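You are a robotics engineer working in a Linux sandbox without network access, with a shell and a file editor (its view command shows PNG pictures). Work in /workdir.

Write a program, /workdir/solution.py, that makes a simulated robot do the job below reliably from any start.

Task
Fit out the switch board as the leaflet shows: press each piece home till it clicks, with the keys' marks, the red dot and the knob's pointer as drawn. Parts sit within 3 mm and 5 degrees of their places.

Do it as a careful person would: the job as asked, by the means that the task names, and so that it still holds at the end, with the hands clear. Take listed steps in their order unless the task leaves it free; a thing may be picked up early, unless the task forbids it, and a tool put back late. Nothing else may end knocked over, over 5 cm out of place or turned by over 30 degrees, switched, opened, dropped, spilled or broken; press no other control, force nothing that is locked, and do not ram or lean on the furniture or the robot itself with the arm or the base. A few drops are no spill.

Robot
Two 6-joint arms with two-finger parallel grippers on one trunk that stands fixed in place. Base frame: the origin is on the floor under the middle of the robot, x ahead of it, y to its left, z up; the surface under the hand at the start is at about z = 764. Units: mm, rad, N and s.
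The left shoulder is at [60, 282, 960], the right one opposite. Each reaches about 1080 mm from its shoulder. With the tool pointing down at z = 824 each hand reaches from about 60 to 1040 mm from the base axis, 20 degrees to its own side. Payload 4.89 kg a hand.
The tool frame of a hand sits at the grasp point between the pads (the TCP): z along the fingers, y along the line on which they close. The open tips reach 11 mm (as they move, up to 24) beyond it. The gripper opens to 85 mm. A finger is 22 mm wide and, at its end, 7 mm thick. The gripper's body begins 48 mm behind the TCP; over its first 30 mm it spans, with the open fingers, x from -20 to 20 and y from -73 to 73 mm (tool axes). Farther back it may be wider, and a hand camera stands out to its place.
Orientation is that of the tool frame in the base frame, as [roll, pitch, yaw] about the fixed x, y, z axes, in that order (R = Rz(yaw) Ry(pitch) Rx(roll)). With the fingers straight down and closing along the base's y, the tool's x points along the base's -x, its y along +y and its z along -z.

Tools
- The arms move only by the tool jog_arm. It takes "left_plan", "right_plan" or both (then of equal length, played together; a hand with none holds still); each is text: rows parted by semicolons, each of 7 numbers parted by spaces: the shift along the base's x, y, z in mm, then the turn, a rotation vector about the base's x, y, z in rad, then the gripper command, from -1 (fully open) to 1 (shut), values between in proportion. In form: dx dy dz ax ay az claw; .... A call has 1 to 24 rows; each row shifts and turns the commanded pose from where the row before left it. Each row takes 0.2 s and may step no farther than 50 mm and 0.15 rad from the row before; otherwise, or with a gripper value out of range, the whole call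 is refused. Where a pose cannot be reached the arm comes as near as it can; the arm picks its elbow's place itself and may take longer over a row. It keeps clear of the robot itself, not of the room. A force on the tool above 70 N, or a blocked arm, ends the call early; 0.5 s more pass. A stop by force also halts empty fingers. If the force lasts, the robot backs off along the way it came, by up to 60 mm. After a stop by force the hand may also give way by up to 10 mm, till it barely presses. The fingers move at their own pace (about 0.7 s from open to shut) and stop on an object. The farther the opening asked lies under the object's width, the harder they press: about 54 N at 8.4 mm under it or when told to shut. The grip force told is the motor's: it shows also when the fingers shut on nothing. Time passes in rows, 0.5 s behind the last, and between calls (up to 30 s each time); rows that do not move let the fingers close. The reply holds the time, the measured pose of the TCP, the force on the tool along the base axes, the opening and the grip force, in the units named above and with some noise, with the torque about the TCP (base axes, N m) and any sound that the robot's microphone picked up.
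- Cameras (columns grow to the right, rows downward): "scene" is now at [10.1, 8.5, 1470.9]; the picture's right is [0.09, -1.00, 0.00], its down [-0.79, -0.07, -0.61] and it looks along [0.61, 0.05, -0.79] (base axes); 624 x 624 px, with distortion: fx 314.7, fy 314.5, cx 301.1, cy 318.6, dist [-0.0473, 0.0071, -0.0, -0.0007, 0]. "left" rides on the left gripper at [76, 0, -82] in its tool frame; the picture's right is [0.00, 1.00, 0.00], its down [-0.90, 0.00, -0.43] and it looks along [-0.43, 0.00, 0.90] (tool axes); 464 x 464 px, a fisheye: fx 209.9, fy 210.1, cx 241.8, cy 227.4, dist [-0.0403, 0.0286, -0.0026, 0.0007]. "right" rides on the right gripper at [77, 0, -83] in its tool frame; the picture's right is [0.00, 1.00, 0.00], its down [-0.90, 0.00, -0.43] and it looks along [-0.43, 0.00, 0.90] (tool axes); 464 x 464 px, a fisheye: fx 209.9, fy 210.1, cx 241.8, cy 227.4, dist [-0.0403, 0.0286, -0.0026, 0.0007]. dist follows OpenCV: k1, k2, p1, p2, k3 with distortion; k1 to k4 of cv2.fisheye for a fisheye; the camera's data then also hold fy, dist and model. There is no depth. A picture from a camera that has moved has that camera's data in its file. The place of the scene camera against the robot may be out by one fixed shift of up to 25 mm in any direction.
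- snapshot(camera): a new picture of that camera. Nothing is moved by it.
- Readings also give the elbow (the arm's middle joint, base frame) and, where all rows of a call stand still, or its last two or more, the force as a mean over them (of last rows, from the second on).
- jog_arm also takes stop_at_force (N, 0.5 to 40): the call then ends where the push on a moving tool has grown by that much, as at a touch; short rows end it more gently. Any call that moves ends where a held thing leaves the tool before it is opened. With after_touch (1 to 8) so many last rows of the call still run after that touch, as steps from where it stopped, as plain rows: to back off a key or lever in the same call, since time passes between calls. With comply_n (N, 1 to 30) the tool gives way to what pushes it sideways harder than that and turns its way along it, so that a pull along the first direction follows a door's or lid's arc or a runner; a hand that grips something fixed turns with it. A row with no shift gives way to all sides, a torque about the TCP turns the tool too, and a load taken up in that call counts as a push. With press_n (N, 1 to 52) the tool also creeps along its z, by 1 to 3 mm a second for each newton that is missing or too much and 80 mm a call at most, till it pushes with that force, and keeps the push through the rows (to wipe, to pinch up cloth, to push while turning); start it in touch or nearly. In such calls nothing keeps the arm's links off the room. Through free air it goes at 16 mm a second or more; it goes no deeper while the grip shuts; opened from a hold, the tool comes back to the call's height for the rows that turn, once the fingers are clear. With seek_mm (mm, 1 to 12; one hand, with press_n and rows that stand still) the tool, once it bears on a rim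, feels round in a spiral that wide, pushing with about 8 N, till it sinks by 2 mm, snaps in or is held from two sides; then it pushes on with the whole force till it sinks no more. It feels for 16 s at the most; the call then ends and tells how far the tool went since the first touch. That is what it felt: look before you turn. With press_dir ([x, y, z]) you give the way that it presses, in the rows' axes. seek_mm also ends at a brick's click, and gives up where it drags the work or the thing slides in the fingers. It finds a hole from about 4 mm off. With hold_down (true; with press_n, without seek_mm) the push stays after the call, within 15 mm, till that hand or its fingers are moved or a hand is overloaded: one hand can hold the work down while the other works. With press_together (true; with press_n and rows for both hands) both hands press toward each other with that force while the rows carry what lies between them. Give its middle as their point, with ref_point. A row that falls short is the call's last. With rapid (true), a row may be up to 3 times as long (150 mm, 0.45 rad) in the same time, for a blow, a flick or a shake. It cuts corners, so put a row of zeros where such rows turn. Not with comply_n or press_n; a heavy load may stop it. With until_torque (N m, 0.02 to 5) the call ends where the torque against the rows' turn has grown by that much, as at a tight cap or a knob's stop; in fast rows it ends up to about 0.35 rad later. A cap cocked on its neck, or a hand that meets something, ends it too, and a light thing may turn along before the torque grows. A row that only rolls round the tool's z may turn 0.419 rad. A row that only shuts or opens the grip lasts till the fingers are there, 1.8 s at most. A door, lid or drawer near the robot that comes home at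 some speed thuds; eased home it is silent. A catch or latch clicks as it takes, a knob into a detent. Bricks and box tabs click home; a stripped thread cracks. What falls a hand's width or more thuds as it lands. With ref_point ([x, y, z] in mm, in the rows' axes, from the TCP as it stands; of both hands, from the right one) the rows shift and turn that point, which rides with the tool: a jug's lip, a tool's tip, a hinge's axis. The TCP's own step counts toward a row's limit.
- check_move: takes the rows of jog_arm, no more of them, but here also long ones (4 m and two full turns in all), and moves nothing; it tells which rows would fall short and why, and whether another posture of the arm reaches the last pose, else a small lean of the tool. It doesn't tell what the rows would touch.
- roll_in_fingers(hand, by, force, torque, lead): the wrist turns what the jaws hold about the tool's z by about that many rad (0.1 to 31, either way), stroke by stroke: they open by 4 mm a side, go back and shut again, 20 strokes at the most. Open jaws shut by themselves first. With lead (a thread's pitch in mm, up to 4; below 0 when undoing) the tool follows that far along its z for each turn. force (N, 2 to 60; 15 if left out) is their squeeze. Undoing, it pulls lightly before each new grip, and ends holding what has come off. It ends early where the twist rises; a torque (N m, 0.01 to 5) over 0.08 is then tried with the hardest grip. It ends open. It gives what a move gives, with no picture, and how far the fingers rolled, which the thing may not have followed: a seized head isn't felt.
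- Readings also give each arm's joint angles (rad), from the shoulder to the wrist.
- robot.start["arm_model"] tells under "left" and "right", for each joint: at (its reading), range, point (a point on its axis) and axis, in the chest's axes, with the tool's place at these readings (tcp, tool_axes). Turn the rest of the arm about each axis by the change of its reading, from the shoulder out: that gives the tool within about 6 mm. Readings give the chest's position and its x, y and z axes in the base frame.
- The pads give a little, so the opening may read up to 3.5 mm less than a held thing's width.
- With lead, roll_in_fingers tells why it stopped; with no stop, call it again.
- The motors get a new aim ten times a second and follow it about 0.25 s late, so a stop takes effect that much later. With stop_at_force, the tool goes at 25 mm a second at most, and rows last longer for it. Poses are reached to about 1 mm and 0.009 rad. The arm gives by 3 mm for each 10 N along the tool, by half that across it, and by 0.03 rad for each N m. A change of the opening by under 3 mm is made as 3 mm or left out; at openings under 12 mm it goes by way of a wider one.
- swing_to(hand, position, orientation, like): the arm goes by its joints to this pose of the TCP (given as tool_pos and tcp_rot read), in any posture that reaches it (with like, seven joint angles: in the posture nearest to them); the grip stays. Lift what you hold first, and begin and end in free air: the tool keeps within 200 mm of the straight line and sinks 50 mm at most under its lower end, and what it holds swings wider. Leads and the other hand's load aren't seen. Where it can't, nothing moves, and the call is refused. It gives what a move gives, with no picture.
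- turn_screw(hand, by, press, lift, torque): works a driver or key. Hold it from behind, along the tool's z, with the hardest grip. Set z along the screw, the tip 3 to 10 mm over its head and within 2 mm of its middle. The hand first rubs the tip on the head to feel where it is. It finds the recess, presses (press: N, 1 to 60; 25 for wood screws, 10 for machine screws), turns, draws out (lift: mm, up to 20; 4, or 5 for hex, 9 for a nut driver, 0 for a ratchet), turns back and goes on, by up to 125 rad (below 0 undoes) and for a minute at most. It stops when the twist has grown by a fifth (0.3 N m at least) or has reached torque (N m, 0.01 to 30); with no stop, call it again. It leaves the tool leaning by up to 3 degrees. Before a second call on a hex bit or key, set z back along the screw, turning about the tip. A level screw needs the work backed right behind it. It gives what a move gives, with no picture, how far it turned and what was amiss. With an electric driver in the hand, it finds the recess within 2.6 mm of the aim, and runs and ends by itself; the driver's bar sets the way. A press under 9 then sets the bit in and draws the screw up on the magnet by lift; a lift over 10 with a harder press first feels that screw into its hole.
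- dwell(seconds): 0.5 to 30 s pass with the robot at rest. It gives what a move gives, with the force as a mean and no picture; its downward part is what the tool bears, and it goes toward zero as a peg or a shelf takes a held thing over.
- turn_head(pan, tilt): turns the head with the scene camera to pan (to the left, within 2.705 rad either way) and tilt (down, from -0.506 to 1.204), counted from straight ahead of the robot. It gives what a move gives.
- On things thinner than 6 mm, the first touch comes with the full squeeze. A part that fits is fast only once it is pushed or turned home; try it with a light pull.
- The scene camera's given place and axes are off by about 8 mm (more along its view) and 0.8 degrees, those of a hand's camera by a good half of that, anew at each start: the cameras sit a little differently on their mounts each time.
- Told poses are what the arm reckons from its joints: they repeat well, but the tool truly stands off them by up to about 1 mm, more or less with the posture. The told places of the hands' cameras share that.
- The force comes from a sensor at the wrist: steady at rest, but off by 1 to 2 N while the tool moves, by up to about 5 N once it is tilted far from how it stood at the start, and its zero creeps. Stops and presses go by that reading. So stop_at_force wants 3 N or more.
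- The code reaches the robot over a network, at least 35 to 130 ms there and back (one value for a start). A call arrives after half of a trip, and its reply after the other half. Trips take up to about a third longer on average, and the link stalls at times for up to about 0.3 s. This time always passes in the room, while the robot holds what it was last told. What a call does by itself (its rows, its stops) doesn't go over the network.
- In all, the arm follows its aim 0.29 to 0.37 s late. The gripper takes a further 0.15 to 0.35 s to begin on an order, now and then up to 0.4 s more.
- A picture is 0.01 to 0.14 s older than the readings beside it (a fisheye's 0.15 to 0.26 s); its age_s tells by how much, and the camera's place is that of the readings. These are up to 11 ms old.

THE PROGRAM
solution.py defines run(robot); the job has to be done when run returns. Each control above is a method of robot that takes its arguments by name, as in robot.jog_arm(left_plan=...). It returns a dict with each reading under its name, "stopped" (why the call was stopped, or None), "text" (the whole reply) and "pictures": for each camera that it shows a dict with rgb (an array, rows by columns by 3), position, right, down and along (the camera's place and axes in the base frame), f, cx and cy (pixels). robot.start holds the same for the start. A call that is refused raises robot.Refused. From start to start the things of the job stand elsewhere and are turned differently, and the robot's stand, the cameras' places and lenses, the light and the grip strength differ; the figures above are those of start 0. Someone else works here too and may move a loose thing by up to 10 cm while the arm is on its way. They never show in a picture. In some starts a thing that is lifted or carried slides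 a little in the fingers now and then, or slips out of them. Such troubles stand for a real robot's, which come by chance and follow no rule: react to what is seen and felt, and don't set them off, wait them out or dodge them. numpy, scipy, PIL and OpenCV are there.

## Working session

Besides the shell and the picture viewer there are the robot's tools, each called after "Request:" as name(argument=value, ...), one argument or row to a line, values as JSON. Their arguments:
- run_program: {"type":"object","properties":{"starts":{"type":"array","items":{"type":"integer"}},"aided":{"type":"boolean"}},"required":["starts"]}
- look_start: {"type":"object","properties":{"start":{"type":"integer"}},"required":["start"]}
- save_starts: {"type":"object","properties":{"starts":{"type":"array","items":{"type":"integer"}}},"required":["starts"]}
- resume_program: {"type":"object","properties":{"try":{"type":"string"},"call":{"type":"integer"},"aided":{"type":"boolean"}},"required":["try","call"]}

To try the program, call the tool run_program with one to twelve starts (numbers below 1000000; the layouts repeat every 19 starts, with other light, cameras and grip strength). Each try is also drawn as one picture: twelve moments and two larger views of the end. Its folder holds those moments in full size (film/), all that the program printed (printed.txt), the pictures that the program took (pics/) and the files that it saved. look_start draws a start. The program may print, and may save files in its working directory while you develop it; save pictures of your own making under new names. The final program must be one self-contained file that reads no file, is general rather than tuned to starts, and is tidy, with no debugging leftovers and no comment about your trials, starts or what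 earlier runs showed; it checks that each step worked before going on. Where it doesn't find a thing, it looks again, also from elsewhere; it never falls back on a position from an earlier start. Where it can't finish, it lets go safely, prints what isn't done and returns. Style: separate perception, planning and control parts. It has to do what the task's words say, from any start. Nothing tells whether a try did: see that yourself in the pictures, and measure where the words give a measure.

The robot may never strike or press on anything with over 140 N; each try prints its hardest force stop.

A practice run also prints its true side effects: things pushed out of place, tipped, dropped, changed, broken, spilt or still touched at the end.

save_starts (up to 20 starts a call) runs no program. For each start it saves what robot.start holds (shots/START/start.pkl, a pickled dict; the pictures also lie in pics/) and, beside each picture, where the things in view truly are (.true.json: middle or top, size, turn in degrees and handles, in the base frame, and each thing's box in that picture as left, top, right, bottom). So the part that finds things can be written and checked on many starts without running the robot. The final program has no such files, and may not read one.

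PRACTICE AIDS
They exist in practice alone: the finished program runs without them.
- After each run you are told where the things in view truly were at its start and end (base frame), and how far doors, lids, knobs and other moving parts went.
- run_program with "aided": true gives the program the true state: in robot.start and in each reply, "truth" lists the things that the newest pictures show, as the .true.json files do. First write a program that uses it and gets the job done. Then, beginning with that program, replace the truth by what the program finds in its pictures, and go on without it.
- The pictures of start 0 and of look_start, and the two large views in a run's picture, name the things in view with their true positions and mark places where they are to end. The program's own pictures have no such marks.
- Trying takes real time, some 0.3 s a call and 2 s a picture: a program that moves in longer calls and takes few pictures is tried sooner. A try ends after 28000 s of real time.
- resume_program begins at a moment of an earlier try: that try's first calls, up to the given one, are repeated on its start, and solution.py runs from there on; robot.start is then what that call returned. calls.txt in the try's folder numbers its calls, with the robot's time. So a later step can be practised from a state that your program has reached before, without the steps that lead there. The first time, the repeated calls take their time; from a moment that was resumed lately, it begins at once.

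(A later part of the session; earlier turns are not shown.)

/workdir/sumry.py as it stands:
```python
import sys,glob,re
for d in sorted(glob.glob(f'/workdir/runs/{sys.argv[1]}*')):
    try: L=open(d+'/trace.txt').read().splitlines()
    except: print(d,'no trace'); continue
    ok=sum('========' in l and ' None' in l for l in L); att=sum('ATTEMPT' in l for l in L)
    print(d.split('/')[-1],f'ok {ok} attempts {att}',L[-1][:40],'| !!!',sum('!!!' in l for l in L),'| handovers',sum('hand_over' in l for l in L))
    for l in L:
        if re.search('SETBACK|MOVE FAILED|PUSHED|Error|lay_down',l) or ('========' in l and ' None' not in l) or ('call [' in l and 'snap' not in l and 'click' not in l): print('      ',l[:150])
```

Request:
run_program(
  starts=[42,39,40,41,43,44,46,47],
  aided=true,
)

```text
start 42: the program ran to its end; ended at 1075 s after 549 calls; force stops 0; side effects: none; picture: runs/013_start42/film.png
truly, at the start (base frame, mm): piano switch middle [818.0, 315.0, 789.0], turned -90.0 degrees; piano switch middle [884.0, 186.0, 784.0], turned -146.0 degrees; piano switch middle [889.0, 62.0, 784.0], turned -179.0 degrees; piano switch middle [886.0, 316.0, 784.0], turned -69.0 degrees; bell push middle [723.0, 260.0, 789.0], turned -90.0 degrees; china fuse middle [558.0, 37.0, 776.0], turned 172.0 degrees; pilot lamp middle [580.0, 301.0, 784.0], turned 79.0 degrees; fan regulator middle [589.0, -141.0, 791.0], turned -27.0 degrees; two-pin socket middle [568.0, -221.0, 786.0], turned 29.0 degrees; fan knob middle [918.0, -259.0, 778.0], turned -172.0 degrees; night lamp middle [827.0, -282.0, 784.0], turned 53.0 degrees; blue cloth middle [900.0, 495.0, 776.0], its own corners [[855.0, 543.0, 767.0], [851.0, 534.0, 773.0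], [835.0, 524.0, 773.0], [853.0, 542.0, 785.0]], 29% lying open; switch board middle [743.0, 20.0, 792.0], turned -90.0 degrees
truly, at the end (base frame, mm): piano switch middle [779.0, 99.0, 813.0], turned -90.0 degrees; piano switch middle [778.0, -21.0, 813.0], turned -90.0 degrees; piano switch middle [779.0, 59.0, 813.0], turned -90.0 degrees; piano switch middle [778.0, 19.0, 813.0], turned -90.0 degrees; bell push middle [778.0, -61.0, 813.0], turned -91.0 degrees; china fuse middle [707.0, 107.0, 815.0], turned 90.0 degrees; pilot lamp middle [707.0, 67.0, 814.0], turned 16.0 degrees; fan regulator middle [706.0, 13.0, 815.0], turned -90.0 degrees; two-pin socket middle [706.0, -57.0, 813.0], turned 90.0 degrees; fan knob middle [706.0, 13.0, 834.0], turned -92.0 degrees; night lamp middle [706.0, -57.0, 844.0], turned -90.0 degrees; right tool box catch middle [738.0, -627.0, 896.0], turned to 0.0 degrees (shut 0.0, open 100.0); yellow t-shirt middle [462.0, -750.0, 786.0], its own corners (two of the hem, then the upper outer ends) [[411.0, -773.0, 767.0], [466.0, -744.0, 766.0], [494.0, -812.0, 765.0], [418.0, -635.0, 765.0]], the middle of its top edge [507.0, -715.0, 766.0], 22% lying open
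truly, parts that move: right tool box catch turns from 0 (shut) to 100 (open) degrees: 0 at the start, 0 to 0 on the way, 0 at the end; spray bottle trigger turns from 0 (shut) to 20 (open) degrees: -0 at the start, -0 to -0 on the way, -0 at the end; left tool box catch turns from 0 (shut) to 100 (open) degrees: 0 at the start, 0 to 0 on the way, 0 at the end

start 39: the program ran to its end; ended at 847 s after 450 calls; force stops 0; side effects: none; picture: runs/013_start39/film.png
truly, at the start (base frame, mm): piano switch middle [818.0, 315.0, 789.0], turned -90.0 degrees; piano switch middle [900.0, 145.0, 784.0], turned 14.0 degrees; piano switch middle [818.0, 205.0, 789.0], turned -90.0 degrees; piano switch middle [583.0, 321.0, 784.0], turned -64.0 degrees; bell push middle [881.0, 285.0, 784.0], turned -22.0 degrees; china fuse middle [723.0, 205.0, 790.0], turned -90.0 degrees; pilot lamp middle [583.0, 241.0, 784.0], turned -32.0 degrees; fan regulator middle [723.0, -185.0, 791.0], turned -90.0 degrees; two-pin socket middle [862.0, -223.0, 788.0], turned -87.0 degrees; fan knob middle [644.0, -179.0, 781.0], turned 47.0 degrees; night lamp middle [599.0, -70.0, 784.0], turned 123.0 degrees; switch board middle [743.0, 20.0, 792.0], turned -90.0 degrees; switch parts board middle [743.0, 20.0, 776.0], turned -90.0 degrees; blue cloth middle [900.0, 495.0, 776.0], its own corners [[855.0, 543.0, 767.0], [851.0, 534.0, 773.0], [835.0, 524.0, 773.0], [853.0, 542.0, 785.0]], 29% lying open; white side panel middle [852.0, 757.0, 871.0], turned -77.0 degrees; clear screwdriver middle [683.0, 803.0, 770.0], turned -87.0 degrees
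truly, at the end (base frame, mm): piano switch middle [779.0, 100.0, 813.0], turned -90.0 degrees; piano switch middle [778.0, 20.0, 813.0], turned -90.0 degrees; piano switch middle [778.0, 60.0, 813.0], turned -90.0 degrees; piano switch middle [778.0, -20.0, 813.0], turned -90.0 degrees; bell push middle [778.0, -60.0, 813.0], turned -90.0 degrees; china fuse middle [707.0, 108.0, 815.0], turned -90.0 degrees; pilot lamp middle [706.0, 68.0, 814.0], turned 125.0 degrees; fan regulator middle [706.0, 14.0, 815.0], turned -90.0 degrees; two-pin socket middle [706.0, -56.0, 813.0], turned -90.0 degrees; fan knob middle [706.0, 14.0, 832.0], turned -90.0 degrees; night lamp middle [706.0, -56.0, 844.0], turned -90.0 degrees; right tool box catch middle [738.0, -627.0, 896.0], turned to 0.0 degrees (shut 0.0, open 100.0); yellow t-shirt middle [462.0, -750.0, 786.0], its own corners (two of the hem, then the upper outer ends) [[411.0, -773.0, 767.0], [466.0, -744.0, 766.0], [494.0, -812.0, 765.0], [418.0, -635.0, 765.0]], the middle of its top edge [507.0, -715.0, 766.0], 22% lying open
truly, parts that move: right tool box catch turns from 0 (shut) to 100 (open) degrees: 0 at the start, 0 to 0 on the way, 0 at the end; spray bottle trigger turns from 0 (shut) to 20 (open) degrees: -0 at the start, -0 to -0 on the way, -0 at the end

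start 40: the program ran to its end; ended at 1086 s after 575 calls; force stops 1, the hardest at 80 N; side effects: none; picture: runs/013_start40/film.png
truly, at the start (base frame, mm): piano switch middle [788.0, 324.0, 784.0], turned -3.0 degrees; piano switch middle [718.0, 260.0, 789.0], turned 90.0 degrees; piano switch middle [795.0, 231.0, 784.0], turned 115.0 degrees; piano switch middle [623.0, 315.0, 789.0], turned 90.0 degrees; bell push middle [623.0, 260.0, 789.0], turned -90.0 degrees; china fuse middle [504.0, 80.0, 783.0], turned 28.0 degrees; pilot lamp middle [504.0, 243.0, 785.0], turned 166.0 degrees; fan regulator middle [518.0, -155.0, 791.0], turned 155.0 degrees; two-pin socket middle [819.0, -223.0, 786.0], turned -28.0 degrees; fan knob middle [512.0, -262.0, 781.0], turned -10.0 degrees; night lamp middle [518.0, -76.0, 784.0], turned -84.0 degrees; switch board middle [643.0, 20.0, 792.0], turned -90.0 degrees; switch parts board middle [643.0, 20.0, 776.0], turned -90.0 degrees; rubber mallet middle [660.0, -450.0, 793.0], turned 6.0 degrees
truly, at the end (base frame, mm): piano switch middle [680.0, 21.0, 813.0], turned -90.0 degrees; piano switch middle [679.0, 61.0, 813.0], turned -90.0 degrees; piano switch middle [680.0, -19.0, 813.0], turned -89.0 degrees; piano switch middle [679.0, 101.0, 813.0], turned -90.0 degrees; bell push middle [680.0, -59.0, 813.0], turned -90.0 degrees; china fuse middle [607.0, 108.0, 815.0], turned 90.0 degrees; pilot lamp middle [607.0, 68.0, 814.0], turned 95.0 degrees; fan regulator middle [608.0, 14.0, 815.0], turned -89.0 degrees; two-pin socket middle [608.0, -56.0, 813.0], turned -90.0 degrees; fan knob middle [608.0, 14.0, 832.0], turned -88.0 degrees; night lamp middle [608.0, -56.0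, 844.0], turned 90.0 degrees; rubber mallet middle [660.0, -450.0, 793.0], turned 6.0 degrees; yellow t-shirt middle [362.0, -750.0, 786.0], its own corners (two of the hem, then the upper outer ends) [[311.0, -773.0, 767.0], [366.0, -744.0, 766.0], [394.0, -812.0, 765.0], [318.0, -635.0, 765.0]], the middle of its top edge [407.0, -715.0, 766.0], 22% lying open; blue cloth middle [800.0, 495.0, 776.0], its own corners [[755.0, 543.0, 767.0], [751.0, 534.0, 773.0], [735.0, 524.0, 773.0], [753.0, 542.0, 785.0]], 29% lying open; clear screwdriver middle [583.0, 803.0, 770.0], turned -87.0 degrees; tool box lid middle [750.0, -737.0, 930.0], turned to -0.0 degrees (shut 0.0, open 105.0)
truly, parts that move: right tool box catch turns from 0 (shut) to 100 (open) degrees: 0 at the start, 0 to 0 on the way, 0 at the end; spray bottle trigger turns from 0 (shut) to 20 (open) degrees: -0 at the start, -0 to -0 on the way, -0 at the end; tool box lid turns from 0 (shut) to 105 (open) degrees: -0 at the start, -0 to -0 on the way, -0 at the end

start 41: the program ran to its end; ended at 836 s after 452 calls; force stops 0; side effects: none; picture: runs/013_start41/film.png
truly, at the start (base frame, mm): piano switch middle [871.0, 286.0, 784.0], turned 11.0 degrees; piano switch middle [885.0, 209.0, 784.0], turned 112.0 degrees; piano switch middle [853.0, 14.0, 784.0], turned 179.0 degrees; piano switch middle [567.0, 280.0, 778.0], turned -179.0 degrees; bell push middle [723.0, 210.0, 789.0], turned -90.0 degrees; china fuse middle [723.0, 155.0, 790.0], turned -90.0 degrees; pilot lamp middle [638.0, 210.0, 790.0], turned -90.0 degrees; fan regulator middle [569.0, -137.0, 789.0], turned -97.0 degrees; two-pin socket middle [880.0, -303.0, 788.0], turned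 165.0 degrees; fan knob middle [906.0, -240.0, 781.0], turned -27.0 degrees; night lamp middle [643.0, -329.0, 784.0], turned -171.0 degrees; switch board middle [743.0, -30.0, 792.0], turned -90.0 degrees; switch parts board middle [743.0, -30.0, 776.0], turned -90.0 degrees; blue cloth middle [900.0, 445.0, 776.0], its own corners [[855.0, 493.0, 767.0], [851.0, 484.0, 773.0], [835.0, 474.0, 773.0], [853.0, 492.0, 785.0]], 29% lying open; rubber mallet middle [760.0, -500.0, 793.0], turned 6.0 degrees
truly, at the end (base frame, mm): piano switch middle [779.0, 9.0, 813.0], turned -90.0 degrees; piano switch middle [779.0, -71.0, 813.0], turned -90.0 degrees; piano switch middle [779.0, -31.0, 813.0], turned -90.0 degrees; piano switch middle [779.0, 49.0, 813.0], turned -89.0 degrees; bell push middle [779.0, -111.0, 813.0], turned -90.0 degrees; china fuse middle [707.0, 57.0, 815.0], turned -90.0 degrees; pilot lamp middle [707.0, 17.0, 814.0], turned -86.0 degrees; fan regulator middle [707.0, -37.0, 815.0], turned -90.0 degrees; two-pin socket middle [707.0, -107.0, 813.0], turned 90.0 degrees; fan knob middle [707.0, -37.0, 832.0], turned -89.0 degrees; night lamp middle [707.0, -107.0, 844.0], turned 90.0 degrees; right tool box catch middle [738.0, -677.0, 896.0], turned to 0.0 degrees (shut 0.0, open 100.0); yellow t-shirt middle [462.0, -800.0, 786.0], its own corners (two of the hem, then the upper outer ends) [[411.0, -823.0, 767.0], [466.0, -794.0, 766.0], [494.0, -862.0, 765.0], [418.0, -685.0, 765.0]], the middle of its top edge [507.0, -765.0, 766.0], 22% lying open
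truly, parts that move: right tool box catch turns from 0 (shut) to 100 (open) degrees: 0 at the start, 0 to 0 on the way, 0 at the end; spray bottle trigger turns from 0 (shut) to 20 (open) degrees: -0 at the start, -0 to -0 on the way, -0 at the end

start 43: the program ran to its end; ended at 895 s after 469 calls; force stops 0; side effects: none; picture: runs/013_start43/film.png
truly, at the start (base frame, mm): piano switch middle [783.0, 233.0, 784.0], turned 64.0 degrees; piano switch middle [776.0, 39.0, 784.0], turned -16.0 degrees; piano switch middle [773.0, 122.0, 784.0], turned -127.0 degrees; piano switch middle [623.0, 265.0, 789.0], turned 90.0 degrees; bell push middle [623.0, 210.0, 789.0], turned -90.0 degrees; china fuse middle [445.0, -24.0, 775.0], turned -33.0 degrees; pilot lamp middle [497.0, 195.0, 784.0], turned 137.0 degrees; fan regulator middle [551.0, -287.0, 791.0], turned 167.0 degrees; two-pin socket middle [486.0, -332.0, 788.0], turned 7.0 degrees; fan knob middle [486.0, -167.0, 781.0], turned 0.0 degrees; night lamp middle [531.0, -83.0, 784.0], turned -85.0 degrees; rubber mallet middle [660.0, -500.0, 793.0], turned 6.0 degrees; switch board middle [643.0, -30.0, 792.0], turned -90.0 degrees; blue cloth middle [800.0, 445.0, 776.0], its own corners [[755.0, 493.0, 767.0], [751.0, 484.0, 773.0], [735.0, 474.0, 773.0], [753.0, 492.0, 785.0]], 29% lying open; spray bottle trigger middle [967.0, -566.0, 989.0], turned to -0.0 degrees (shut 0.0, open 20.0); switch parts board middle [643.0, -30.0, 776.0], turned -90.0 degrees
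truly, at the end (base frame, mm): piano switch middle [678.0, -30.0, 813.0], turned -90.0 degrees; piano switch middle [678.0, 10.0, 813.0], turned -90.0 degrees; piano switch middle [678.0, -70.0, 813.0], turned -90.0 degrees; piano switch middle [678.0, 50.0, 813.0], turned -90.0 degrees; bell push middle [678.0, -110.0, 813.0], turned -90.0 degrees; china fuse middle [606.0, 58.0, 815.0], turned -90.0 degrees; pilot lamp middle [606.0, 18.0, 814.0], turned 86.0 degrees; fan regulator middle [606.0, -36.0, 815.0], turned -90.0 degrees; two-pin socket middle [606.0, -106.0, 813.0], turned 90.0 degrees; fan knob middle [606.0, -36.0, 832.0], turned -89.0 degrees; night lamp middle [606.0, -107.0, 844.0], turned 90.0 degrees; right tool box catch middle [638.0, -677.0, 896.0], turned to 0.0 degrees (shut 0.0, open 100.0); rubber mallet middle [660.0, -500.0, 793.0], turned 6.0 degrees; clear screwdriver middle [583.0, 753.0, 770.0], turned -87.0 degrees; yellow t-shirt middle [362.0, -800.0, 786.0], its own corners (two of the hem, then the upper outer ends) [[311.0, -823.0, 767.0], [366.0, -794.0, 766.0], [394.0, -862.0, 765.0], [318.0, -685.0, 765.0]], the middle of its top edge [407.0, -765.0, 766.0], 22% lying open; blue cloth middle [800.0, 445.0, 776.0], its own corners [[755.0, 493.0, 767.0], [751.0, 484.0, 773.0], [735.0, 474.0, 773.0], [753.0, 492.0, 785.0]], 29% lying open
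truly, parts that move: spray bottle trigger turns from 0 (shut) to 20 (open) degrees: -0 at the start, -0 to -0 on the way, -0 at the end; right tool box catch turns from 0 (shut) to 100 (open) degrees: 0 at the start, 0 to 0 on the way, 0 at the end

start 44: the program ran to its end; ended at 1222 s after 609 calls; force stops 0; side effects: none; picture: runs/013_start44/film.png
truly, at the start (base frame, mm): piano switch middle [828.0, 270.0, 784.0], turned 152.0 degrees; piano switch middle [809.0, -65.0, 784.0], turned 100.0 degrees; piano switch middle [847.0, 133.0, 784.0], turned 139.0 degrees; piano switch middle [518.0, 250.0, 781.0], turned -162.0 degrees; bell push middle [509.0, 187.0, 776.0], turned 175.0 degrees; china fuse middle [469.0, 77.0, 775.0], turned 149.0 degrees; pilot lamp middle [588.0, 210.0, 790.0], turned -90.0 degrees; fan regulator middle [835.0, -325.0, 791.0], turned -6.0 degrees; two-pin socket middle [570.0, -170.0, 788.0], turned -61.0 degrees; fan knob middle [679.0, -241.0, 781.0], turned 82.0 degrees; night lamp middle [821.0, -233.0, 784.0], turned -4.0 degrees; switch board middle [693.0, -30.0, 792.0], turned -90.0 degrees; switch parts board middle [693.0, -30.0, 776.0], turned -90.0 degrees; blue cloth middle [850.0, 445.0, 776.0], its own corners [[805.0, 493.0, 767.0], [801.0, 484.0, 773.0], [785.0, 474.0, 773.0], [803.0, 492.0, 785.0]], 29% lying open; rubber mallet middle [710.0, -500.0, 793.0], turned 6.0 degrees
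truly, at the end (base frame, mm): piano switch middle [729.0, 11.0, 813.0], turned -90.0 degrees; piano switch middle [809.0, -65.0, 784.0], turned 100.0 degrees; piano switch middle [729.0, 51.0, 813.0], turned -89.0 degrees; piano switch middle [729.0, -29.0, 813.0], turned -90.0 degrees; bell push middle [730.0, -109.0, 813.0], turned -89.0 degrees; china fuse middle [657.0, 59.0, 815.0], turned 90.0 degrees; pilot lamp middle [657.0, 19.0, 814.0], turned -100.0 degrees; fan regulator middle [657.0, -35.0, 815.0], turned -89.0 degrees; two-pin socket middle [658.0, -105.0, 813.0], turned -89.0 degrees; fan knob middle [657.0, -35.0, 832.0], turned -89.0 degrees; night lamp middle [658.0, -106.0, 844.0], turned -89.0 degrees; yellow t-shirt middle [412.0, -800.0, 786.0], its own corners (two of the hem, then the upper outer ends) [[361.0, -823.0, 767.0], [416.0, -794.0, 766.0], [444.0, -862.0, 765.0], [368.0, -685.0, 765.0]], the middle of its top edge [457.0, -765.0, 766.0], 22% lying open; clear screwdriver middle [633.0, 753.0, 770.0], turned -87.0 degrees; rubber mallet middle [710.0, -500.0, 793.0], turned 6.0 degrees
truly, parts that move: right tool box catch turns from 0 (shut) to 100 (open) degrees: 0 at the start, 0 to 0 on the way, 0 at the end; spray bottle trigger turns from 0 (shut) to 20 (open) degrees: -0 at the start, -0 to -0 on the way, -0 at the end; left tool box catch turns from 0 (shut) to 100 (open) degrees: 0 at the start, 0 to 0 on the way, 0 at the end
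Not done: the piano switch at (36, -40) on the plate, as there is no room to grip it.

start 46: the program ran to its end; ended at 938 s after 506 calls; force stops 0; side effects: none; picture: runs/013_start46/film.png
truly, at the start (base frame, mm): piano switch middle [877.0, 172.0, 784.0], turned 13.0 degrees; piano switch middle [895.0, -81.0, 784.0], turned 164.0 degrees; piano switch middle [876.0, -168.0, 784.0], turned 40.0 degrees; piano switch middle [723.0, 215.0, 789.0], turned 90.0 degrees; bell push middle [723.0, 160.0, 789.0], turned -90.0 degrees; china fuse middle [536.0, -69.0, 775.0], turned 75.0 degrees; pilot lamp middle [619.0, -136.0, 784.0], turned -122.0 degrees; fan regulator middle [906.0, -372.0, 791.0], turned -135.0 degrees; two-pin socket middle [723.0, -365.0, 788.0], turned -90.0 degrees; fan knob middle [612.0, -247.0, 781.0], turned 91.0 degrees; night lamp middle [882.0, -271.0, 784.0], turned -83.0 degrees; right tool box catch middle [738.0, -727.0, 896.0], turned to 0.0 degrees (shut 0.0, open 100.0); rubber mallet middle [760.0, -550.0, 793.0], turned 6.0 degrees; blue cloth middle [900.0, 395.0, 776.0], its own corners [[855.0, 443.0, 767.0], [851.0, 434.0, 773.0], [835.0, 424.0, 773.0], [853.0, 442.0, 785.0]], 29% lying open; switch board middle [743.0, -80.0, 792.0], turned -90.0 degrees; switch parts board middle [743.0, -80.0, 776.0], turned -90.0 degrees
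truly, at the end (base frame, mm): piano switch middle [779.0, -40.0, 813.0], turned -90.0 degrees; piano switch middle [780.0, -80.0, 813.0], turned -90.0 degrees; piano switch middle [780.0, -120.0, 813.0], turned -89.0 degrees; piano switch middle [779.0, 0.0, 813.0], turned -90.0 degrees; bell push middle [780.0, -160.0, 813.0], turned -90.0 degrees; china fuse middle [707.0, 8.0, 815.0], turned -90.0 degrees; pilot lamp middle [707.0, -32.0, 814.0], turned -68.0 degrees; fan regulator middle [708.0, -86.0, 815.0], turned -90.0 degrees; two-pin socket middle [708.0, -156.0, 813.0], turned -90.0 degrees; fan knob middle [708.0, -86.0, 832.0], turned -89.0 degrees; night lamp middle [708.0, -157.0, 845.0], turned -90.0 degrees; clear screwdriver middle [683.0, 703.0, 770.0], turned -87.0 degrees; right tool box catch middle [738.0, -727.0, 896.0], turned to 0.0 degrees (shut 0.0, open 100.0)
truly, parts that move: right tool box catch turns from 0 (shut) to 100 (open) degrees: 0 at the start, 0 to 0 on the way, 0 at the end; spray bottle trigger turns from 0 (shut) to 20 (open) degrees: -0 at the start, -0 to -0 on the way, -0 at the end; left tool box catch turns from 0 (shut) to 100 (open) degrees: 0 at the start, 0 to 0 on the way, 0 at the end

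start 47: the program ran to its end; ended at 887 s after 477 calls; force stops 0; side effects: none; picture: runs/013_start47/film.png
truly, at the start (base frame, mm): piano switch middle [718.0, 365.0, 789.0], turned -90.0 degrees; piano switch middle [779.0, 302.0, 784.0], turned 23.0 degrees; piano switch middle [796.0, 94.0, 784.0], turned 140.0 degrees; piano switch middle [623.0, 365.0, 789.0], turned 90.0 degrees; bell push middle [623.0, 310.0, 789.0], turned -90.0 degrees; china fuse middle [516.0, 40.0, 783.0], turned 6.0 degrees; pilot lamp middle [498.0, 325.0, 784.0], turned 82.0 degrees; fan regulator middle [567.0, -100.0, 791.0], turned 79.0 degrees; two-pin socket middle [623.0, -215.0, 788.0], turned -90.0 degrees; fan knob middle [777.0, -197.0, 781.0], turned 89.0 degrees; night lamp middle [496.0, -83.0, 784.0], turned -29.0 degrees; switch board middle [643.0, 70.0, 792.0], turned -90.0 degrees; blue cloth middle [800.0, 545.0, 776.0], its own corners [[755.0, 594.0, 767.0], [750.0, 584.0, 773.0], [735.0, 574.0, 773.0], [752.0, 592.0, 785.0]], 29% lying open; switch parts board middle [643.0, 70.0, 776.0], turned -90.0 degrees
truly, at the end (base frame, mm): piano switch middle [678.0, 111.0, 813.0], turned -90.0 degrees; piano switch middle [678.0, 71.0, 813.0], turned -90.0 degrees; piano switch middle [678.0, 31.0, 813.0], turned -90.0 degrees; piano switch middle [678.0, 151.0, 813.0], turned -90.0 degrees; bell push middle [678.0, -9.0, 813.0], turned -89.0 degrees; china fuse middle [606.0, 159.0, 815.0], turned 90.0 degrees; pilot lamp middle [606.0, 119.0, 814.0], turned 97.0 degrees; fan regulator middle [606.0, 65.0, 815.0], turned -90.0 degrees; two-pin socket middle [606.0, -5.0, 813.0], turned -90.0 degrees; fan knob middle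 [606.0, 65.0, 832.0], turned -88.0 degrees; night lamp middle [606.0, -6.0, 844.0], turned 90.0 degrees; right tool box catch middle [638.0, -577.0, 896.0], turned to 0.0 degrees (shut 0.0, open 100.0); yellow t-shirt middle [362.0, -700.0, 786.0], its own corners (two of the hem, then the upper outer ends) [[311.0, -723.0, 767.0], [366.0, -694.0, 766.0], [394.0, -762.0, 765.0], [318.0, -585.0, 765.0]], the middle of its top edge [407.0, -665.0, 766.0], 22% lying open; rubber mallet middle [660.0, -400.0, 793.0], turned 6.0 degrees; tool box lid middle [750.0, -687.0, 930.0], turned to -0.0 degrees (shut 0.0, open 105.0); blue cloth middle [800.0, 545.0, 776.0], its own corners [[755.0, 594.0, 767.0], [750.0, 584.0, 773.0], [735.0, 574.0, 773.0], [752.0, 592.0, 785.0]], 29% lying open
truly, parts that move: right tool box catch turns from 0 (shut) to 100 (open) degrees: 0 at the start, 0 to 0 on the way, 0 at the end; tool box lid turns from 0 (shut) to 105 (open) degrees: -0 at the start, -0 to -0 on the way, -0 at the end; spray bottle trigger turns from 0 (shut) to 20 (open) degrees: -0 at the start, -0 to -0 on the way, -0 at the end
```

```bash
cd /workdir; python3 sumry.py 013 | awk '{k=$0; sub(/\[[^]]*\]/,"",k); if(k!=p) print; p=k}' | head -90
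```

```text
013_start39 ok 11 attempts 11 [ 846 #450] cpu 82.855385986 | !!! 0 | handovers 5
013_start40 ok 11 attempts 13 [1086 #575] cpu 106.279705608 | !!! 3 | handovers 6
       [ 561 #298] call [] stopped in row 7 (left hand): the held thing left the tool; the commanded pose is now the measured one (0.0s)
       [ 563 #299] SETBACK the part slipped out of the fingers [503.2  80.1 818.3]
       [ 563 #299] MOVE FAILED left [503.2  80.1 818.3] -> [503.5  80.2 818.6] z [  -2.    3. -100.] x [-88. -48.   1.] [-0.1  0.1 -0. ] [0.4 0.4 1.9 2.3 1.6
       [ 656 #354] SETBACK it did not stay in its seat [606.5 108.  812.6]
       [ 780 #413] call [] stopped in row 7 (right hand): the held thing left the tool; the commanded pose is now the measured one (0.0s)
       [ 781 #414] SETBACK the part slipped out of the fingers [595.2  -7.7 895.3]
       [ 781 #414] MOVE FAILED right [595.2  -7.7 895.3] -> [606.7  14.3 893.4] z [   0.    1. -100.] x [ -1. 100.   1.] [  0.3   0.1 -32.6] [0.5 0.6 1.5 2. 
       [ 799 #422] call [] stopped in row 3 (right hand): the force on the tool passed its limit at 80 N (the readings are from after the stop); the commande
       [ 799 #422] SETBACK the right hand did not get where it was sent None
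       [ 799 #422] MOVE FAILED right [486.7 -10.8 840.3] -> [486.2 -11.8 821.8] z [ 34.  40. -85.] x [ 77. -64.   0.] [-1.2  1.8 -0.1] [ 0.4  0.5  2.2  3.2  
013_start41 ok 11 attempts 11 [ 836 #452] cpu 80.859216483 | !!! 1 | handovers 5
013_start42 ok 11 attempts 13 [1075 #549] cpu 90.965720139 | !!! 0 | handovers 6
       [ 506 #255] SETBACK it is not where it was [579.5 300.5 784.4]
       [ 871 #445] call [] stopped in row 5 (right hand): it sank and bears again, or is held from two sides; the commanded pose is now the measured one (0.0
       [ 878 #449] call ['heard: pop'] None (0.0s)
       [ 901 #464] SETBACK it has moved [ 826.4 -282.7  784.5]
       [1048 #538] push_in PUSHED (0.1s)
013_start43 ok 11 attempts 11 [ 895 #469] cpu 81.820661707 | !!! 1 | handovers 6
013_start44 ok 10 attempts 26 [1222 #609] cpu 124.973304204 | !!! 2 | handovers 6
       [ 381 #191] SETBACK there is no room to grip it None
       [ 392 #195] SETBACK there is no room to grip it [808.8 -66.  785.3]
       [ 416 #207] SETBACK there is no room to grip it [808.7 -65.7 785.7]
       [ 441 #219] SETBACK there is no room to grip it [808.7 -66.3 785.8]
       [ 466 #231] SETBACK there is no room to grip it [808.6 -66.1 785.7]
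       [ 491 #243] SETBACK there is no room to grip it [809.1 -66.2 785.8]
       [ 516 #255] SETBACK there is no room to grip it [808.6 -65.8 785.3]
       [ 540 #267] SETBACK there is no room to grip it [808.8 -66.1 786. ]
       [ 547 #268] fill ======== piano switch there is no room to grip it (23.4s)
       [1043 #520] SETBACK there is no room to grip it [808.8 -66.1 786. ]
       [1074 #536] SETBACK there is no room to grip it [809.1 -65.8 785.8]
       [1098 #548] SETBACK there is no room to grip it [809.1 -65.9 784.2]
       [1122 #560] SETBACK there is no room to grip it [809.  -65.3 785.9]
       [1146 #572] SETBACK there is no room to grip it [809.1 -65.8 785.5]
       [1169 #584] SETBACK there is no room to grip it [809.  -65.9 785.3]
       [1193 #596] SETBACK there is no room to grip it [809.2 -65.6 785.5]
       [1217 #608] SETBACK there is no room to grip it [809.2 -65.6 785.2]
       [1222 #609] fill ======== piano switch there is no room to grip it (20.3s)
013_start46 ok 11 attempts 12 [ 938 #506] cpu 85.781157944 | !!! 0 | handovers 6
       [ 340 #184] SETBACK the other hand cannot take it None
       [ 353 #190] lay_down at [ 462.2 -138.9  775.7] (0.1s)
013_start47 ok 11 attempts 12 [ 887 #477] cpu 89.646776758 | !!! 1 | handovers 5
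       [ 652 #354] SETBACK it has moved [ 566.8 -100.2  791.3]
```

```bash
cd /workdir && awk '/ATTEMPT fan knob/{p=1} p' runs/013_start42/trace.txt | grep -v "track_board\|lookout" | cut -c1-210
```

```text
[ 792 #406] ATTEMPT fan knob
[ 792 #406] pick fan knob [ 917.7 -260.6  776.7] R cost3.43 w25/39 firm0.33 skew0.00 lean0.41 toollean0.13 at[ 918.2 -263.1  796.9] (1.1s)
[ 805 #411] find_parts :
        night lamp [ 827.1 -282.2  783.9] tilt87 yaw-44 m1491 f1.37 s0.68 l0.01 k0.00 ERR[ 0.1 -0.2 -0.1] t-1 y0
        fan knob [ 918.  -260.   776.8] tilt26 yaw-81 m1001 f1.21 s0.77 l0.00 k0.37 ERR[ 0.  -1.  -1.2] t3 y0 (0.5s)
[ 805 #411] pick fan knob [ 918.  -260.   776.8] R cost3.51 w25/39 firm0.32 skew0.00 lean0.45 toollean0.09 at[ 918.3 -261.8  797.3] (0.8s)
[ 812 #415] refine [-0.  -0.   0.3] [-0.1  0.   0.5] ERR[-0.  -1.  -0.9] t3 y0 (0.1s)
[ 817 #417] feel right touch=False off [ 0.1  0.1 -0.4] F[-0.2  0.  -0.2] (0.0s)
[ 819 #418] shut right gap 25.7 F[0.1 0.5 0.1] (0.0s)
[ 830 #424] find_held fan knob [706.   12.5 862.7] tilt2 yaw0 m161 f0.27 s0.68 l0.00 k0.09 ERR[-0.  -0.5 -0.3] t-1 y4 slid [ 0.2 -0.1 -1.1] [ 1.  -1.4 -0.9] (0.2s)
[ 830 #424] line_up home [706.5   5.7 849.4] lean 24.3 (0.8s)
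[ 835 #426] feel right touch=True off [ 0.4 -0.3  9. ] F[-1.4  1.4  0.6] (0.0s)
[ 836 #427] press 24 {'comply_n': 3} [706.8   5.1 858.2] F[-4.6  0.8 24.8] gap25.7 (0.0s)
[ 838 #428] press 2 {} [706.8   5.3 858.3] F[1.5 2.1 1.9] gap25.7 (0.0s)
[ 842 #432] find_held fan knob [706.6  12.8 861.1] tilt2 yaw-1 m152 f0.24 s0.68 l0.00 k0.14 ERR[ 0.6 -0.2  0.1] t0 y4 slid [ 0.1 -0.3  0.1] [ 0.9 -1.5 -0.3] (0.2s)
[ 842 #432] line_up home [706.8   6.3 849.9] lean 22.9 (0.8s)
[ 846 #434] feel right touch=True off [0.3 0.3 8.7] F[-0.3  1.1  0. ] (0.0s)
[ 848 #435] press 24 {'comply_n': 3} [707.    6.2 858.4] F[-3.3  0.4 22.6] gap25.7 (0.0s)
[ 850 #436] press 2 {} [707.    6.4 858.5] F[2.8 2.1 1.1] gap25.7 (0.0s)
[ 853 #440] find_held fan knob [706.6  13.5 860.5] tilt1 yaw-0 m111 f0.19 s0.65 l0.00 k0.09 ERR[ 0.6 -0.5  0.5] t0 y4 slid [-0.3  0.1  0.3] [-0.5  1.5 -0.1] (0.2s)
[ 853 #440] line_up home [706.7   5.4 850. ] lean 24.3 (0.8s)
[ 858 #442] feel right touch=True off [ 0.3 -0.1  8.6] F[-0.5  1.6  0.1] (0.0s)
[ 860 #443] press 24 {'comply_n': 3} [707.    5.  858.3] F[-4.   0.6 23.1] gap25.7 (0.0s)
[ 862 #444] press 2 {} [707.1   5.2 858.4] F[1.6 2.1 1.1] gap25.7 (0.0s)
[ 871 #445] call [] stopped in row 5 (right hand): it sank and bears again, or is held from two sides; the commanded pose is now the measured one (0.0s)
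[ 871 #445] press 24 {'seek_mm': 4} [708.    3.3 855.2] F[ 0.1  1.9 -2.7] gap25.7 (0.0s)
[ 872 #446] press 24 {'comply_n': 6} [708.2   3.2 855. ] F[-7.7 -1.7 23.7] gap25.7 (0.0s)
[ 874 #447] press 33 {'comply_n': 6} [708.2   3.1 854.8] F[-7.6 -1.4 33. ] gap25.7 (0.0s)
[ 876 #448] call ['heard: snap'] None (0.0s)
[ 876 #448] press 42 {'comply_n': 6} [708.2   3.6 849.2] F[-6.9  2.  40.7] gap25.7 (0.0s)
[ 878 #449] call ['heard: pop'] None (0.0s)
[ 878 #449] press 2 {} [708.1   3.2 850.4] F[0.  3.5 3.1] gap25.7 (0.0s)
[ 885 #455] find_seated fan knob [707.8  12.2 833.9] tilt0 yaw-0 m-143 f-0.20 s0.69 l0.01 k0.28 ERR[-0.2  0.2 -0.1] t0 y2 off [ 0.1 -0.1  1.9] (0.1s)
[ 885 #455] fill ======== fan knob None (6.5s)
[ 885 #455] ATTEMPT night lamp
[ 885 #455] pick night lamp [ 827.1 -282.2  783.9] R cost4.53 w34/48 firm0.24 skew0.00 lean1.27 toollean0.25 at[ 827.8 -282.5  810.9] (0.4s)
[ 894 #460] find_parts :
        night lamp [ 826.4 -282.7  784.5] tilt86 yaw-54 m1389 f1.36 s0.63 l0.00 k0.00 ERR[ 0.4 -0.7  0.5] t-2 y0 (0.1s)
[ 894 #460] pick night lamp [ 826.4 -282.7  784.5] R cost4.57 w34/48 firm0.21 skew0.00 lean1.57 toollean0.08 at[ 834.1 -288.1  799.5] (0.7s)
[ 901 #464] still_there False (0.0s)
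[ 901 #464] SETBACK it has moved [ 826.4 -282.7  784.5]
[ 930 #479] find_parts :
        night lamp [ 797.6 -291.6  785.3] tilt90 yaw-39 m1549 f1.53 s0.59 l0.01 k0.00 ERR[-0.4 -0.6  1.3] t2 y0 (0.3s)
[ 930 #479] ATTEMPT night lamp
[ 930 #479] pick night lamp [ 797.6 -291.6  785.3] R cost2.84 w34/48 firm0.64 skew0.00 lean1.57 toollean0.00 at[ 798.7 -292.6  807.1] (2.9s)
[ 938 #483] find_parts :
        night lamp [ 798.2 -291.8  784.4] tilt86 yaw-53 m1672 f1.60 s0.67 l0.01 k0.00 ERR[ 0.2 -0.8  0.4] t-2 y0 (0.1s)
[ 938 #483] pick night lamp [ 798.2 -291.8  784.4] R cost2.90 w34/48 firm0.65 skew0.00 lean1.51 toollean0.01 at[ 799.5 -292.7  805.6] (2.7s)
[ 946 #487] refine [ 0.1 -0.   0.1] [-0.1  0.3  0. ] ERR[ 0.3 -0.8  0.5] t-1 y0 (0.0s)
[ 952 #489] feel right touch=False off [0.4 0.1 0.3] F[-0.3 -0.2  0.4] (0.0s)
[ 954 #490] shut right gap 34.3 F[-0.5 -0.5  0.6] (0.0s)
[ 973 #498] find_held night lamp [502.9   7.3 867.4] tilt46 yaw109 m268 f0.34 s0.68 l0.00 k0.00 ERR[-0.1  0.3  0.4] t-3 y0 slid [ 1.2 -0.1  1.4] [ 0.2  3.1 -0.4] (0.2s)
[ 980 #500] feel left touch=False off [-0.2 -0.7 -0.1] F[ 0.5  0.  -0.8] (0.0s)
[ 982 #501] shut left gap 25.7 F[ 0.6  1.5 -1.1] (0.0s)
[ 985 #503] hand_over to left (0.8s)
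[1000 #510] find_held night lamp [706.1 -58.7 889.5] tilt3 yaw180 m1048 f1.35 s0.65 l0.00 k0.00 ERR[ 0.1 -0.7  0.5] t2 y-0 slid [-0.8 -0.1 -0.6] [-0.8 -3.1  0.3] (0.2s)
[1000 #510] line_up home [707.5 -58.2 854.1] lean 3.1 (0.8s)
[1005 #512] feel left touch=True off [-0.  -0.7  9.7] F[-0.3 -0.1 -4.3] (0.0s)
[1007 #513] press 24 {'comply_n': 3} [707.4 -59.  858.1] F[-3.9  0.6 19. ] gap25.4 (0.0s)
[1008 #514] press 24 {'comply_n': 6} [707.7 -58.8 853.3] F[-5.5  1.9 22.5] gap25.4 (0.0s)
[1010 #515] press 33 {'comply_n': 6} [707.7 -58.8 853.1] F[-6.4  4.3 33.2] gap25.4 (0.0s)
[1012 #516] press 42 {'comply_n': 6} [707.6 -58.7 853. ] F[-4.   2.8 39.7] gap25.4 (0.0s)
[1014 #517] press 52 {'comply_n': 6} [707.6 -58.6 852.8] F[-3.9  4.8 50.8] gap25.4 (0.0s)
[1016 #518] press 2 {} [706.3 -58.2 853.1] F[ 2.5 -2.1  2.8] gap25.4 (0.0s)
[1016 #520] find_seated night lamp [706.  -57.7 846.2] tilt0 yaw-0 m803 f1.22 s0.52 l0.00 k0.00 ERR[-0.   0.3  1.2] t-2 y-0 off [ 0.1 -0.4  2.7] (0.1s)
[1024 #526] find_seated night lamp [706.3 -57.6 846.3] tilt0 yaw-0 m889 f1.33 s0.54 l0.00 k0.00 ERR[0.3 0.4 1.3] t-2 y-0 off [ 0.1 -0.3  2.7] (0.1s)
[1032 #529] shut left gap 19.5 F[ 0.2  0.3 -0.4] (0.0s)
[1033 #530] call ['heard: snap'] stopped in row 3 (left hand): the held thing left the tool; the commanded pose is now the measured one (0.0s)
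[1038 #532] feel left touch=True off [-0.3 -0.3 17.2] F[-0.5  0.6  0.8] (0.0s)
[1040 #533] press 24 {'comply_n': 6} [705.9 -57.4 896.8] F[-4.6  3.4 24.3] gap0.0 (0.0s)
[1042 #534] press 33 {'comply_n': 6} [705.8 -57.  896.6] F[-4.3  4.9 33.6] gap0.0 (0.0s)
[1043 #535] press 42 {'comply_n': 6} [705.9 -56.5 896.3] F[-4.8  3.5 40.9] gap0.0 (0.0s)
[1045 #536] press 52 {'comply_n': 6} [705.8 -56.5 896.2] F[-4.3  4.2 51.5] gap0.0 (0.0s)
[1047 #537] press 2 {} [704.3 -55.9 896.6] F[ 1.8 -1.4  3.1] gap0.0 (0.0s)
[1048 #538] push_in PUSHED (0.1s)
[1063 #545] find_seated night lamp [705.7 -57.2 845.2] tilt0 yaw-1 m689 f1.19 s0.57 l0.00 k0.00 ERR[-0.3 -0.2  1.2] t0 y-1 off [0.1 0.1 1. ] (0.1s)
[1063 #545] fill ======== night lamp None (14.8s)
[1075 #549] cpu 90.965720139
```

```bash
cd /workdir && awk '/ATTEMPT china fuse/{p=1} /ATTEMPT fan knob/{p=0} p' runs/013_start40/trace.txt | grep -v "track_board\|lookout" | cut -c1-230
```

```text
[ 533 #283] ATTEMPT china fuse
[ 533 #283] pick china fuse [502.9  79.7 783.5] L cost1.99 w44/58 firm0.60 skew0.00 lean1.57 toollean0.00 at[502.9  79.7 797.3] (0.4s)
[ 546 #290] find_parts :
        china fuse [503.6  79.5 782.8] tilt94 yaw-61 m2250 f1.93 s0.77 l0.02 k0.00 ERR[-0.4 -0.5 -0.2] t4 y0 (0.6s)
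[ 546 #290] pick china fuse [503.6  79.5 782.8] L cost2.09 w44/58 firm0.55 skew0.00 lean1.64 toollean0.03 at[503.9  79.  798.1] (0.2s)
[ 551 #294] refine [-0.1 -0.   0. ] [-0.3  0.2 -0. ] ERR[-0.5 -0.6 -0.2] t4 y0 (0.1s)
[ 557 #296] feel left touch=False off [-0.3  1.1  0.3] F[ 0.  -0.9  0.4] (0.0s)
[ 559 #297] shut left gap 44.4 F[-0.8 -0.7  1. ] (0.0s)
[ 561 #298] call [] stopped in row 7 (left hand): the held thing left the tool; the commanded pose is now the measured one (0.0s)
[ 563 #299] SETBACK the part slipped out of the fingers [503.2  80.1 818.3]
[ 563 #299] MOVE FAILED left [503.2  80.1 818.3] -> [503.5  80.2 818.6] z [  -2.    3. -100.] x [-88. -48.   1.] [-0.1  0.1 -0. ] [0.4 0.4 1.9 2.3 1.6 0.9] 0.1 | right_joint angles: [-0.428, -0.3, 0.0, 2.19, 1.885, 1.569, -0.422] 
[ 581 #312] find_parts :
        china fuse [499.1  87.2 783.2] tilt90 yaw119 m2104 f1.83 s0.69 l0.00 k0.00 ERR[-0.9  0.2  0.2] t0 y0
        night lamp [517.4 -76.4 783.8] tilt88 yaw-131 m1829 f1.63 s0.66 l0.00 k0.00 ERR[-0.6 -0.4 -0.2] t0 y0 (1.5s)
[ 581 #312] ATTEMPT china fuse
[ 581 #312] pick china fuse [499.1  87.2 783.2] L cost1.99 w44/58 firm0.60 skew0.00 lean1.57 toollean0.00 at[499.1  87.2 797. ] (0.3s)
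[ 588 #316] find_parts :
        china fuse [498.9  86.9 783.2] tilt90 yaw-61 m2246 f1.87 s0.76 l0.01 k0.00 ERR[-1.1 -0.1  0.2] t0 y0 (0.6s)
[ 588 #316] pick china fuse [498.9  86.9 783.2] L cost1.98 w44/58 firm0.60 skew0.00 lean1.57 toollean0.00 at[498.9  86.9 797. ] (0.2s)
[ 593 #320] refine [0. 0. 0.] [ 0. -0. -0.] ERR[-1.1 -0.1  0.2] t0 y0 (0.1s)
[ 599 #322] feel left touch=False off [ 0.1  0.1 -0.1] F[ 0.2 -0.3  0.5] (0.0s)
[ 602 #323] shut left gap 44.1 F[ 0.7 -0.9  2.4] (0.0s)
[ 618 #332] find_held china fuse [401.9   8.7 862.4] tilt43 yaw-20 m845 f1.23 s0.61 l0.00 k0.00 ERR[-0.1 -0.3  0.4] t-2 y0 slid [-0.5  0.5  0.1] [ 0.3  1.6 -0. ] (0.2s)
[ 624 #334] feel right touch=False off [-0.2 -0.6 -0.1] F[ 1.2  0.1 -0.4] (0.0s)
[ 625 #335] shut right gap 14.5 F[1.4 0.5 0.2] (0.0s)
[ 628 #337] hand_over to right (0.8s)
[ 640 #344] find_held china fuse [607.2 108.1 871.5] tilt1 yaw-0 m47 f0.09 s0.57 l0.00 k0.20 ERR[ 0.2 -0.9  1.5] t0 y-0 slid [ 0.6  0.2 -0.5] [ 1.3  0.1 -0.2] (0.2s)
[ 640 #344] line_up home [606.1 108.7 844.1] lean 1.4 (0.9s)
[ 646 #346] feel right touch=True off [0.3 0.3 2.3] F[ 0.6 -0.7  0.3] (0.0s)
[ 648 #347] press 24 {'comply_n': 6} [606.4 109.1 846.1] F[-4.4 -5.3 23.8] gap13.9 (0.0s)
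[ 650 #348] call ['heard: snap'] None (0.0s)
[ 650 #348] press 33 {'comply_n': 6} [606.3 108.7 845.1] F[-3.8 -3.  31.2] gap13.9 (0.0s)
[ 652 #349] press 2 {} [606.1 108.4 845.2] F[2.1 2.  1.2] gap13.9 (0.0s)
[ 656 #354] find_seated None (0.1s)
[ 656 #354] SETBACK it did not stay in its seat [606.5 108.  812.6]
[ 684 #366] find_seated china fuse [606.2 108.  814.9] tilt0 yaw0 m266 f0.50 s0.62 l0.05 k0.00 ERR[-0.8 -0.  -0.1] t0 y0 off [-0.   0.2  0.5] (0.1s)
[ 684 #366] fill ======== china fuse None (10.7s)
[ 684 #366] ATTEMPT two-pin socket
[ 684 #366] pick two-pin socket [ 818.9 -223.3  786.5] R cost0.61 w46/60 firm0.99 skew0.00 lean0.00 toollean0.24 at[ 820.5 -232.8  811.9] (0.7s)
[ 698 #373] find_parts :
        two-pin socket [ 819.1 -223.6  788. ] tilt14 yaw64 m4747 f1.91 s0.82 l0.06 k0.27 ERR[-0.9 -0.6  2. ] t0 y1 (0.6s)
[ 698 #373] pick two-pin socket [ 819.1 -223.6  788. ] R cost0.62 w46/60 firm0.99 skew0.00 lean0.00 toollean0.25 at[ 820.8 -233.4  813.3] (0.7s)
[ 704 #377] refine [-0.  -0.1 -0.2] [-0.5  0.1  0.1] ERR[-1.  -0.6  1.8] t1 y1 (0.1s)
[ 710 #379] feel right touch=False off [ 0.4  0.3 -0. ] F[-0.2 -1.2 -0.7] (0.0s)
[ 712 #380] shut right gap 46.1 F[-0.4 -1.3 -0.6] (0.0s)
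[ 724 #387] find_held two-pin socket [607.4 -56.  867.4] tilt1 yaw0 m1240 f0.68 s0.66 l0.05 k0.33 ERR[-0.6  0.   1.4] t0 y0 slid [-0.3  0.   0.7] [0.5 1.3 0.1] (0.3s)
[ 724 #387] line_up home [596.4 -56.2 838.8] lean 1.6 (0.9s)
[ 730 #389] feel right touch=True off [0.1 0.4 1.9] F[ 0.1 -1.   0.3] (0.0s)
[ 732 #390] press 24 {'comply_n': 6} [596.2 -55.7 840. ] F[-6.5 -4.6 23.8] gap46.1 (0.0s)
[ 734 #391] call ['heard: snap'] None (0.0s)
[ 734 #391] press 33 {'comply_n': 6} [596.4 -55.9 839.3] F[-6.9 -5.  33. ] gap46.1 (0.0s)
[ 736 #392] press 2 {} [596.5 -55.9 839.3] F[ 2.5 -0.3  2. ] gap46.1 (0.0s)
[ 740 #397] find_seated two-pin socket [607.4 -55.8 813.7] tilt0 yaw0 m4631 f1.91 s0.78 l0.00 k0.28 ERR[-0.6  0.2  0.7] t0 y0 off [-0.  -0.   0.3] (0.1s)
[ 740 #397] fill ======== two-pin socket None (4.6s)
[ 740 #397] ATTEMPT fan regulator
[ 740 #397] pick fan regulator [ 517.4 -155.4  791.5] R cost1.03 w46/60 firm0.64 skew0.00 lean0.00 toollean0.00 at[ 517.4 -155.4  812.5] (1.5s)
[ 754 #402] find_parts :
        fan regulator [ 518.1 -155.5  791.8] tilt0 yaw-115 m4296 f1.68 s0.82 l0.00 k0.30 ERR[ 0.1 -0.5  0.8] t0 y0
        night lamp [517.6 -75.2 783.8] tilt90 yaw89 m1463 f1.52 s0.55 l0.00 k0.00 ERR[-0.4  0.8 -0.2] t2 y0 (0.4s)
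[ 754 #402] pick fan regulator [ 518.1 -155.5  791.8] R cost1.03 w46/60 firm0.64 skew0.00 lean0.00 toollean0.00 at[ 518.1 -155.5  812.8] (1.4s)
[ 760 #406] refine [-0.  -0.1 -0. ] [-0. -0.  0.] ERR[ 0.1 -0.6  0.8] t0 y0 (0.1s)
[ 766 #408] feel right touch=False off [0.2 0.4 0.4] F[ 0.1 -0.9  0. ] (0.0s)
[ 768 #409] shut right gap 46.1 F[-0.1 -1.   0.3] (0.0s)
[ 780 #413] call [] stopped in row 7 (right hand): the held thing left the tool; the commanded pose is now the measured one (0.0s)
[ 781 #414] SETBACK the part slipped out of the fingers [595.2  -7.7 895.3]
[ 781 #414] MOVE FAILED right [595.2  -7.7 895.3] -> [606.7  14.3 893.4] z [   0.    1. -100.] x [ -1. 100.   1.] [  0.3   0.1 -32.6] [0.5 0.6 1.5 2.  1.6 2. ] 9 | right_joint angles: [0.457, 0.539, 0.0, 1.531, 2.068, 1.571, 1.449
[ 799 #422] call [] stopped in row 3 (right hand): the force on the tool passed its limit at 80 N (the readings are from after the stop); the commanded pose is now the measured one (0.0s)
[ 799 #422] SETBACK the right hand did not get where it was sent None
[ 799 #422] MOVE FAILED right [486.7 -10.8 840.3] -> [486.2 -11.8 821.8] z [ 34.  40. -85.] x [ 77. -64.   0.] [-1.2  1.8 -0.1] [ 0.4  0.5  2.2  3.2  1.4 -1.9] [1.0, 0.0002, 0.0002], [-0.0002, 1.0, -0.0001], [-0.0002, 0.0001, 1.0]
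[ 812 #427] ATTEMPT fan regulator
[ 846 #453] find_parts :
        fan regulator [504.1 -12.3 795.4] tilt78 yaw-62 m2383 f1.22 s0.66 l0.00 k0.33 ERR[-0.9 -0.3  0.4] t0 y0
        night lamp [517.8 -75.7 785.3] tilt90 yaw-22 m1488 f1.52 s0.55 l0.00 k0.00 ERR[-0.2  0.3  1.3] t2 y0
        fan knob [ 512.3 -262.2  780.9] tilt0 yaw81 m740 f1.00 s0.70 l0.00 k0.32 ERR[ 0.3 -0.2 -0.1] t0 y1 (2.5s)
[ 846 #453] pick fan regulator [504.1 -12.3 795.4] R cost1.84 w46/60 firm1.00 skew0.00 lean1.37 toollean0.00 at[503.4 -11.  804. ] (0.5s)
[ 856 #457] find_parts :
        night lamp [518.  -75.8 785.3] tilt90 yaw-159 m1683 f1.65 s0.63 l0.01 k0.00 ERR[-0.   0.2  1.3] t2 y0
        fan regulator [504.7 -12.3 796. ] tilt78 yaw-67 m1584 f1.47 s0.56 l0.00 k0.00 ERR[-0.3 -0.3  1. ] t0 y0 (0.9s)
[ 856 #457] pick fan regulator [504.7 -12.3 796. ] R cost1.86 w46/60 firm1.00 skew0.00 lean1.36 toollean0.02 at[503.9 -11.  804.5] (0.4s)
[ 862 #461] refine [-0.3 -0.2 -0. ] [-0.8  1.4  0.2] ERR[-0.6 -0.4  1. ] t0 y0 (0.1s)
[ 867 #463] feel right touch=False off [0.1 0.8 0.5] F[-0.5 -0.9 -0.4] (0.0s)
[ 870 #464] shut right gap 46.1 F[ 0.  -0.9 -0.4] (0.0s)
[ 885 #473] find_held fan regulator [401.7   8.3 860.7] tilt36 yaw-71 m947 f0.51 s0.68 l0.00 k0.39 ERR[-0.3  0.3  0.7] t-0 y0 slid [0.3 0.3 1.7] [ 0.5 -3.1  0.4] (0.2s)
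[ 891 #475] feel left touch=False off [-0.4  0.8  0.9] F[-1.  -1.  -0.2] (0.0s)
[ 893 #476] shut left gap 46.1 F[-0.9 -2.   0.3] (0.0s)
[ 896 #478] hand_over to left (0.8s)
[ 910 #485] find_held fan regulator [605.7  14.3 870.9] tilt2 yaw-0 m2737 f1.28 s0.72 l0.03 k0.28 ERR[-0.3  0.3  0.9] t1 y-0 slid [ 0.1 -0.5  0.2] [-0.3  1.6  0.3] (0.3s)
[ 910 #485] line_up home [607.7  13.9 837.6] lean 1.9 (0.8s)
[ 915 #487] feel left touch=True off [-0.1  0.2 12.9] F[-0.2 -0.7  0. ] (0.0s)
[ 917 #488] call ['heard: snap'] None (0.0s)
[ 917 #488] press 24 {'comply_n': 3} [607.9  13.8 838.4] F[-6.1  2.5 21.9] gap46.1 (0.0s)
[ 919 #489] press 2 {} [607.9  13.9 838.4] F[-0.7  0.8  1.9] gap46.1 (0.0s)
[ 923 #494] find_seated fan regulator [607.1  13.6 815.3] tilt0 yaw0 m3769 f1.72 s0.74 l0.00 k0.30 ERR[-0.9 -0.4  0.3] t0 y-1 off [-0.1  0.1  0.3] (0.1s)
[ 923 #494] fill ======== fan regulator None (15.8s)
```

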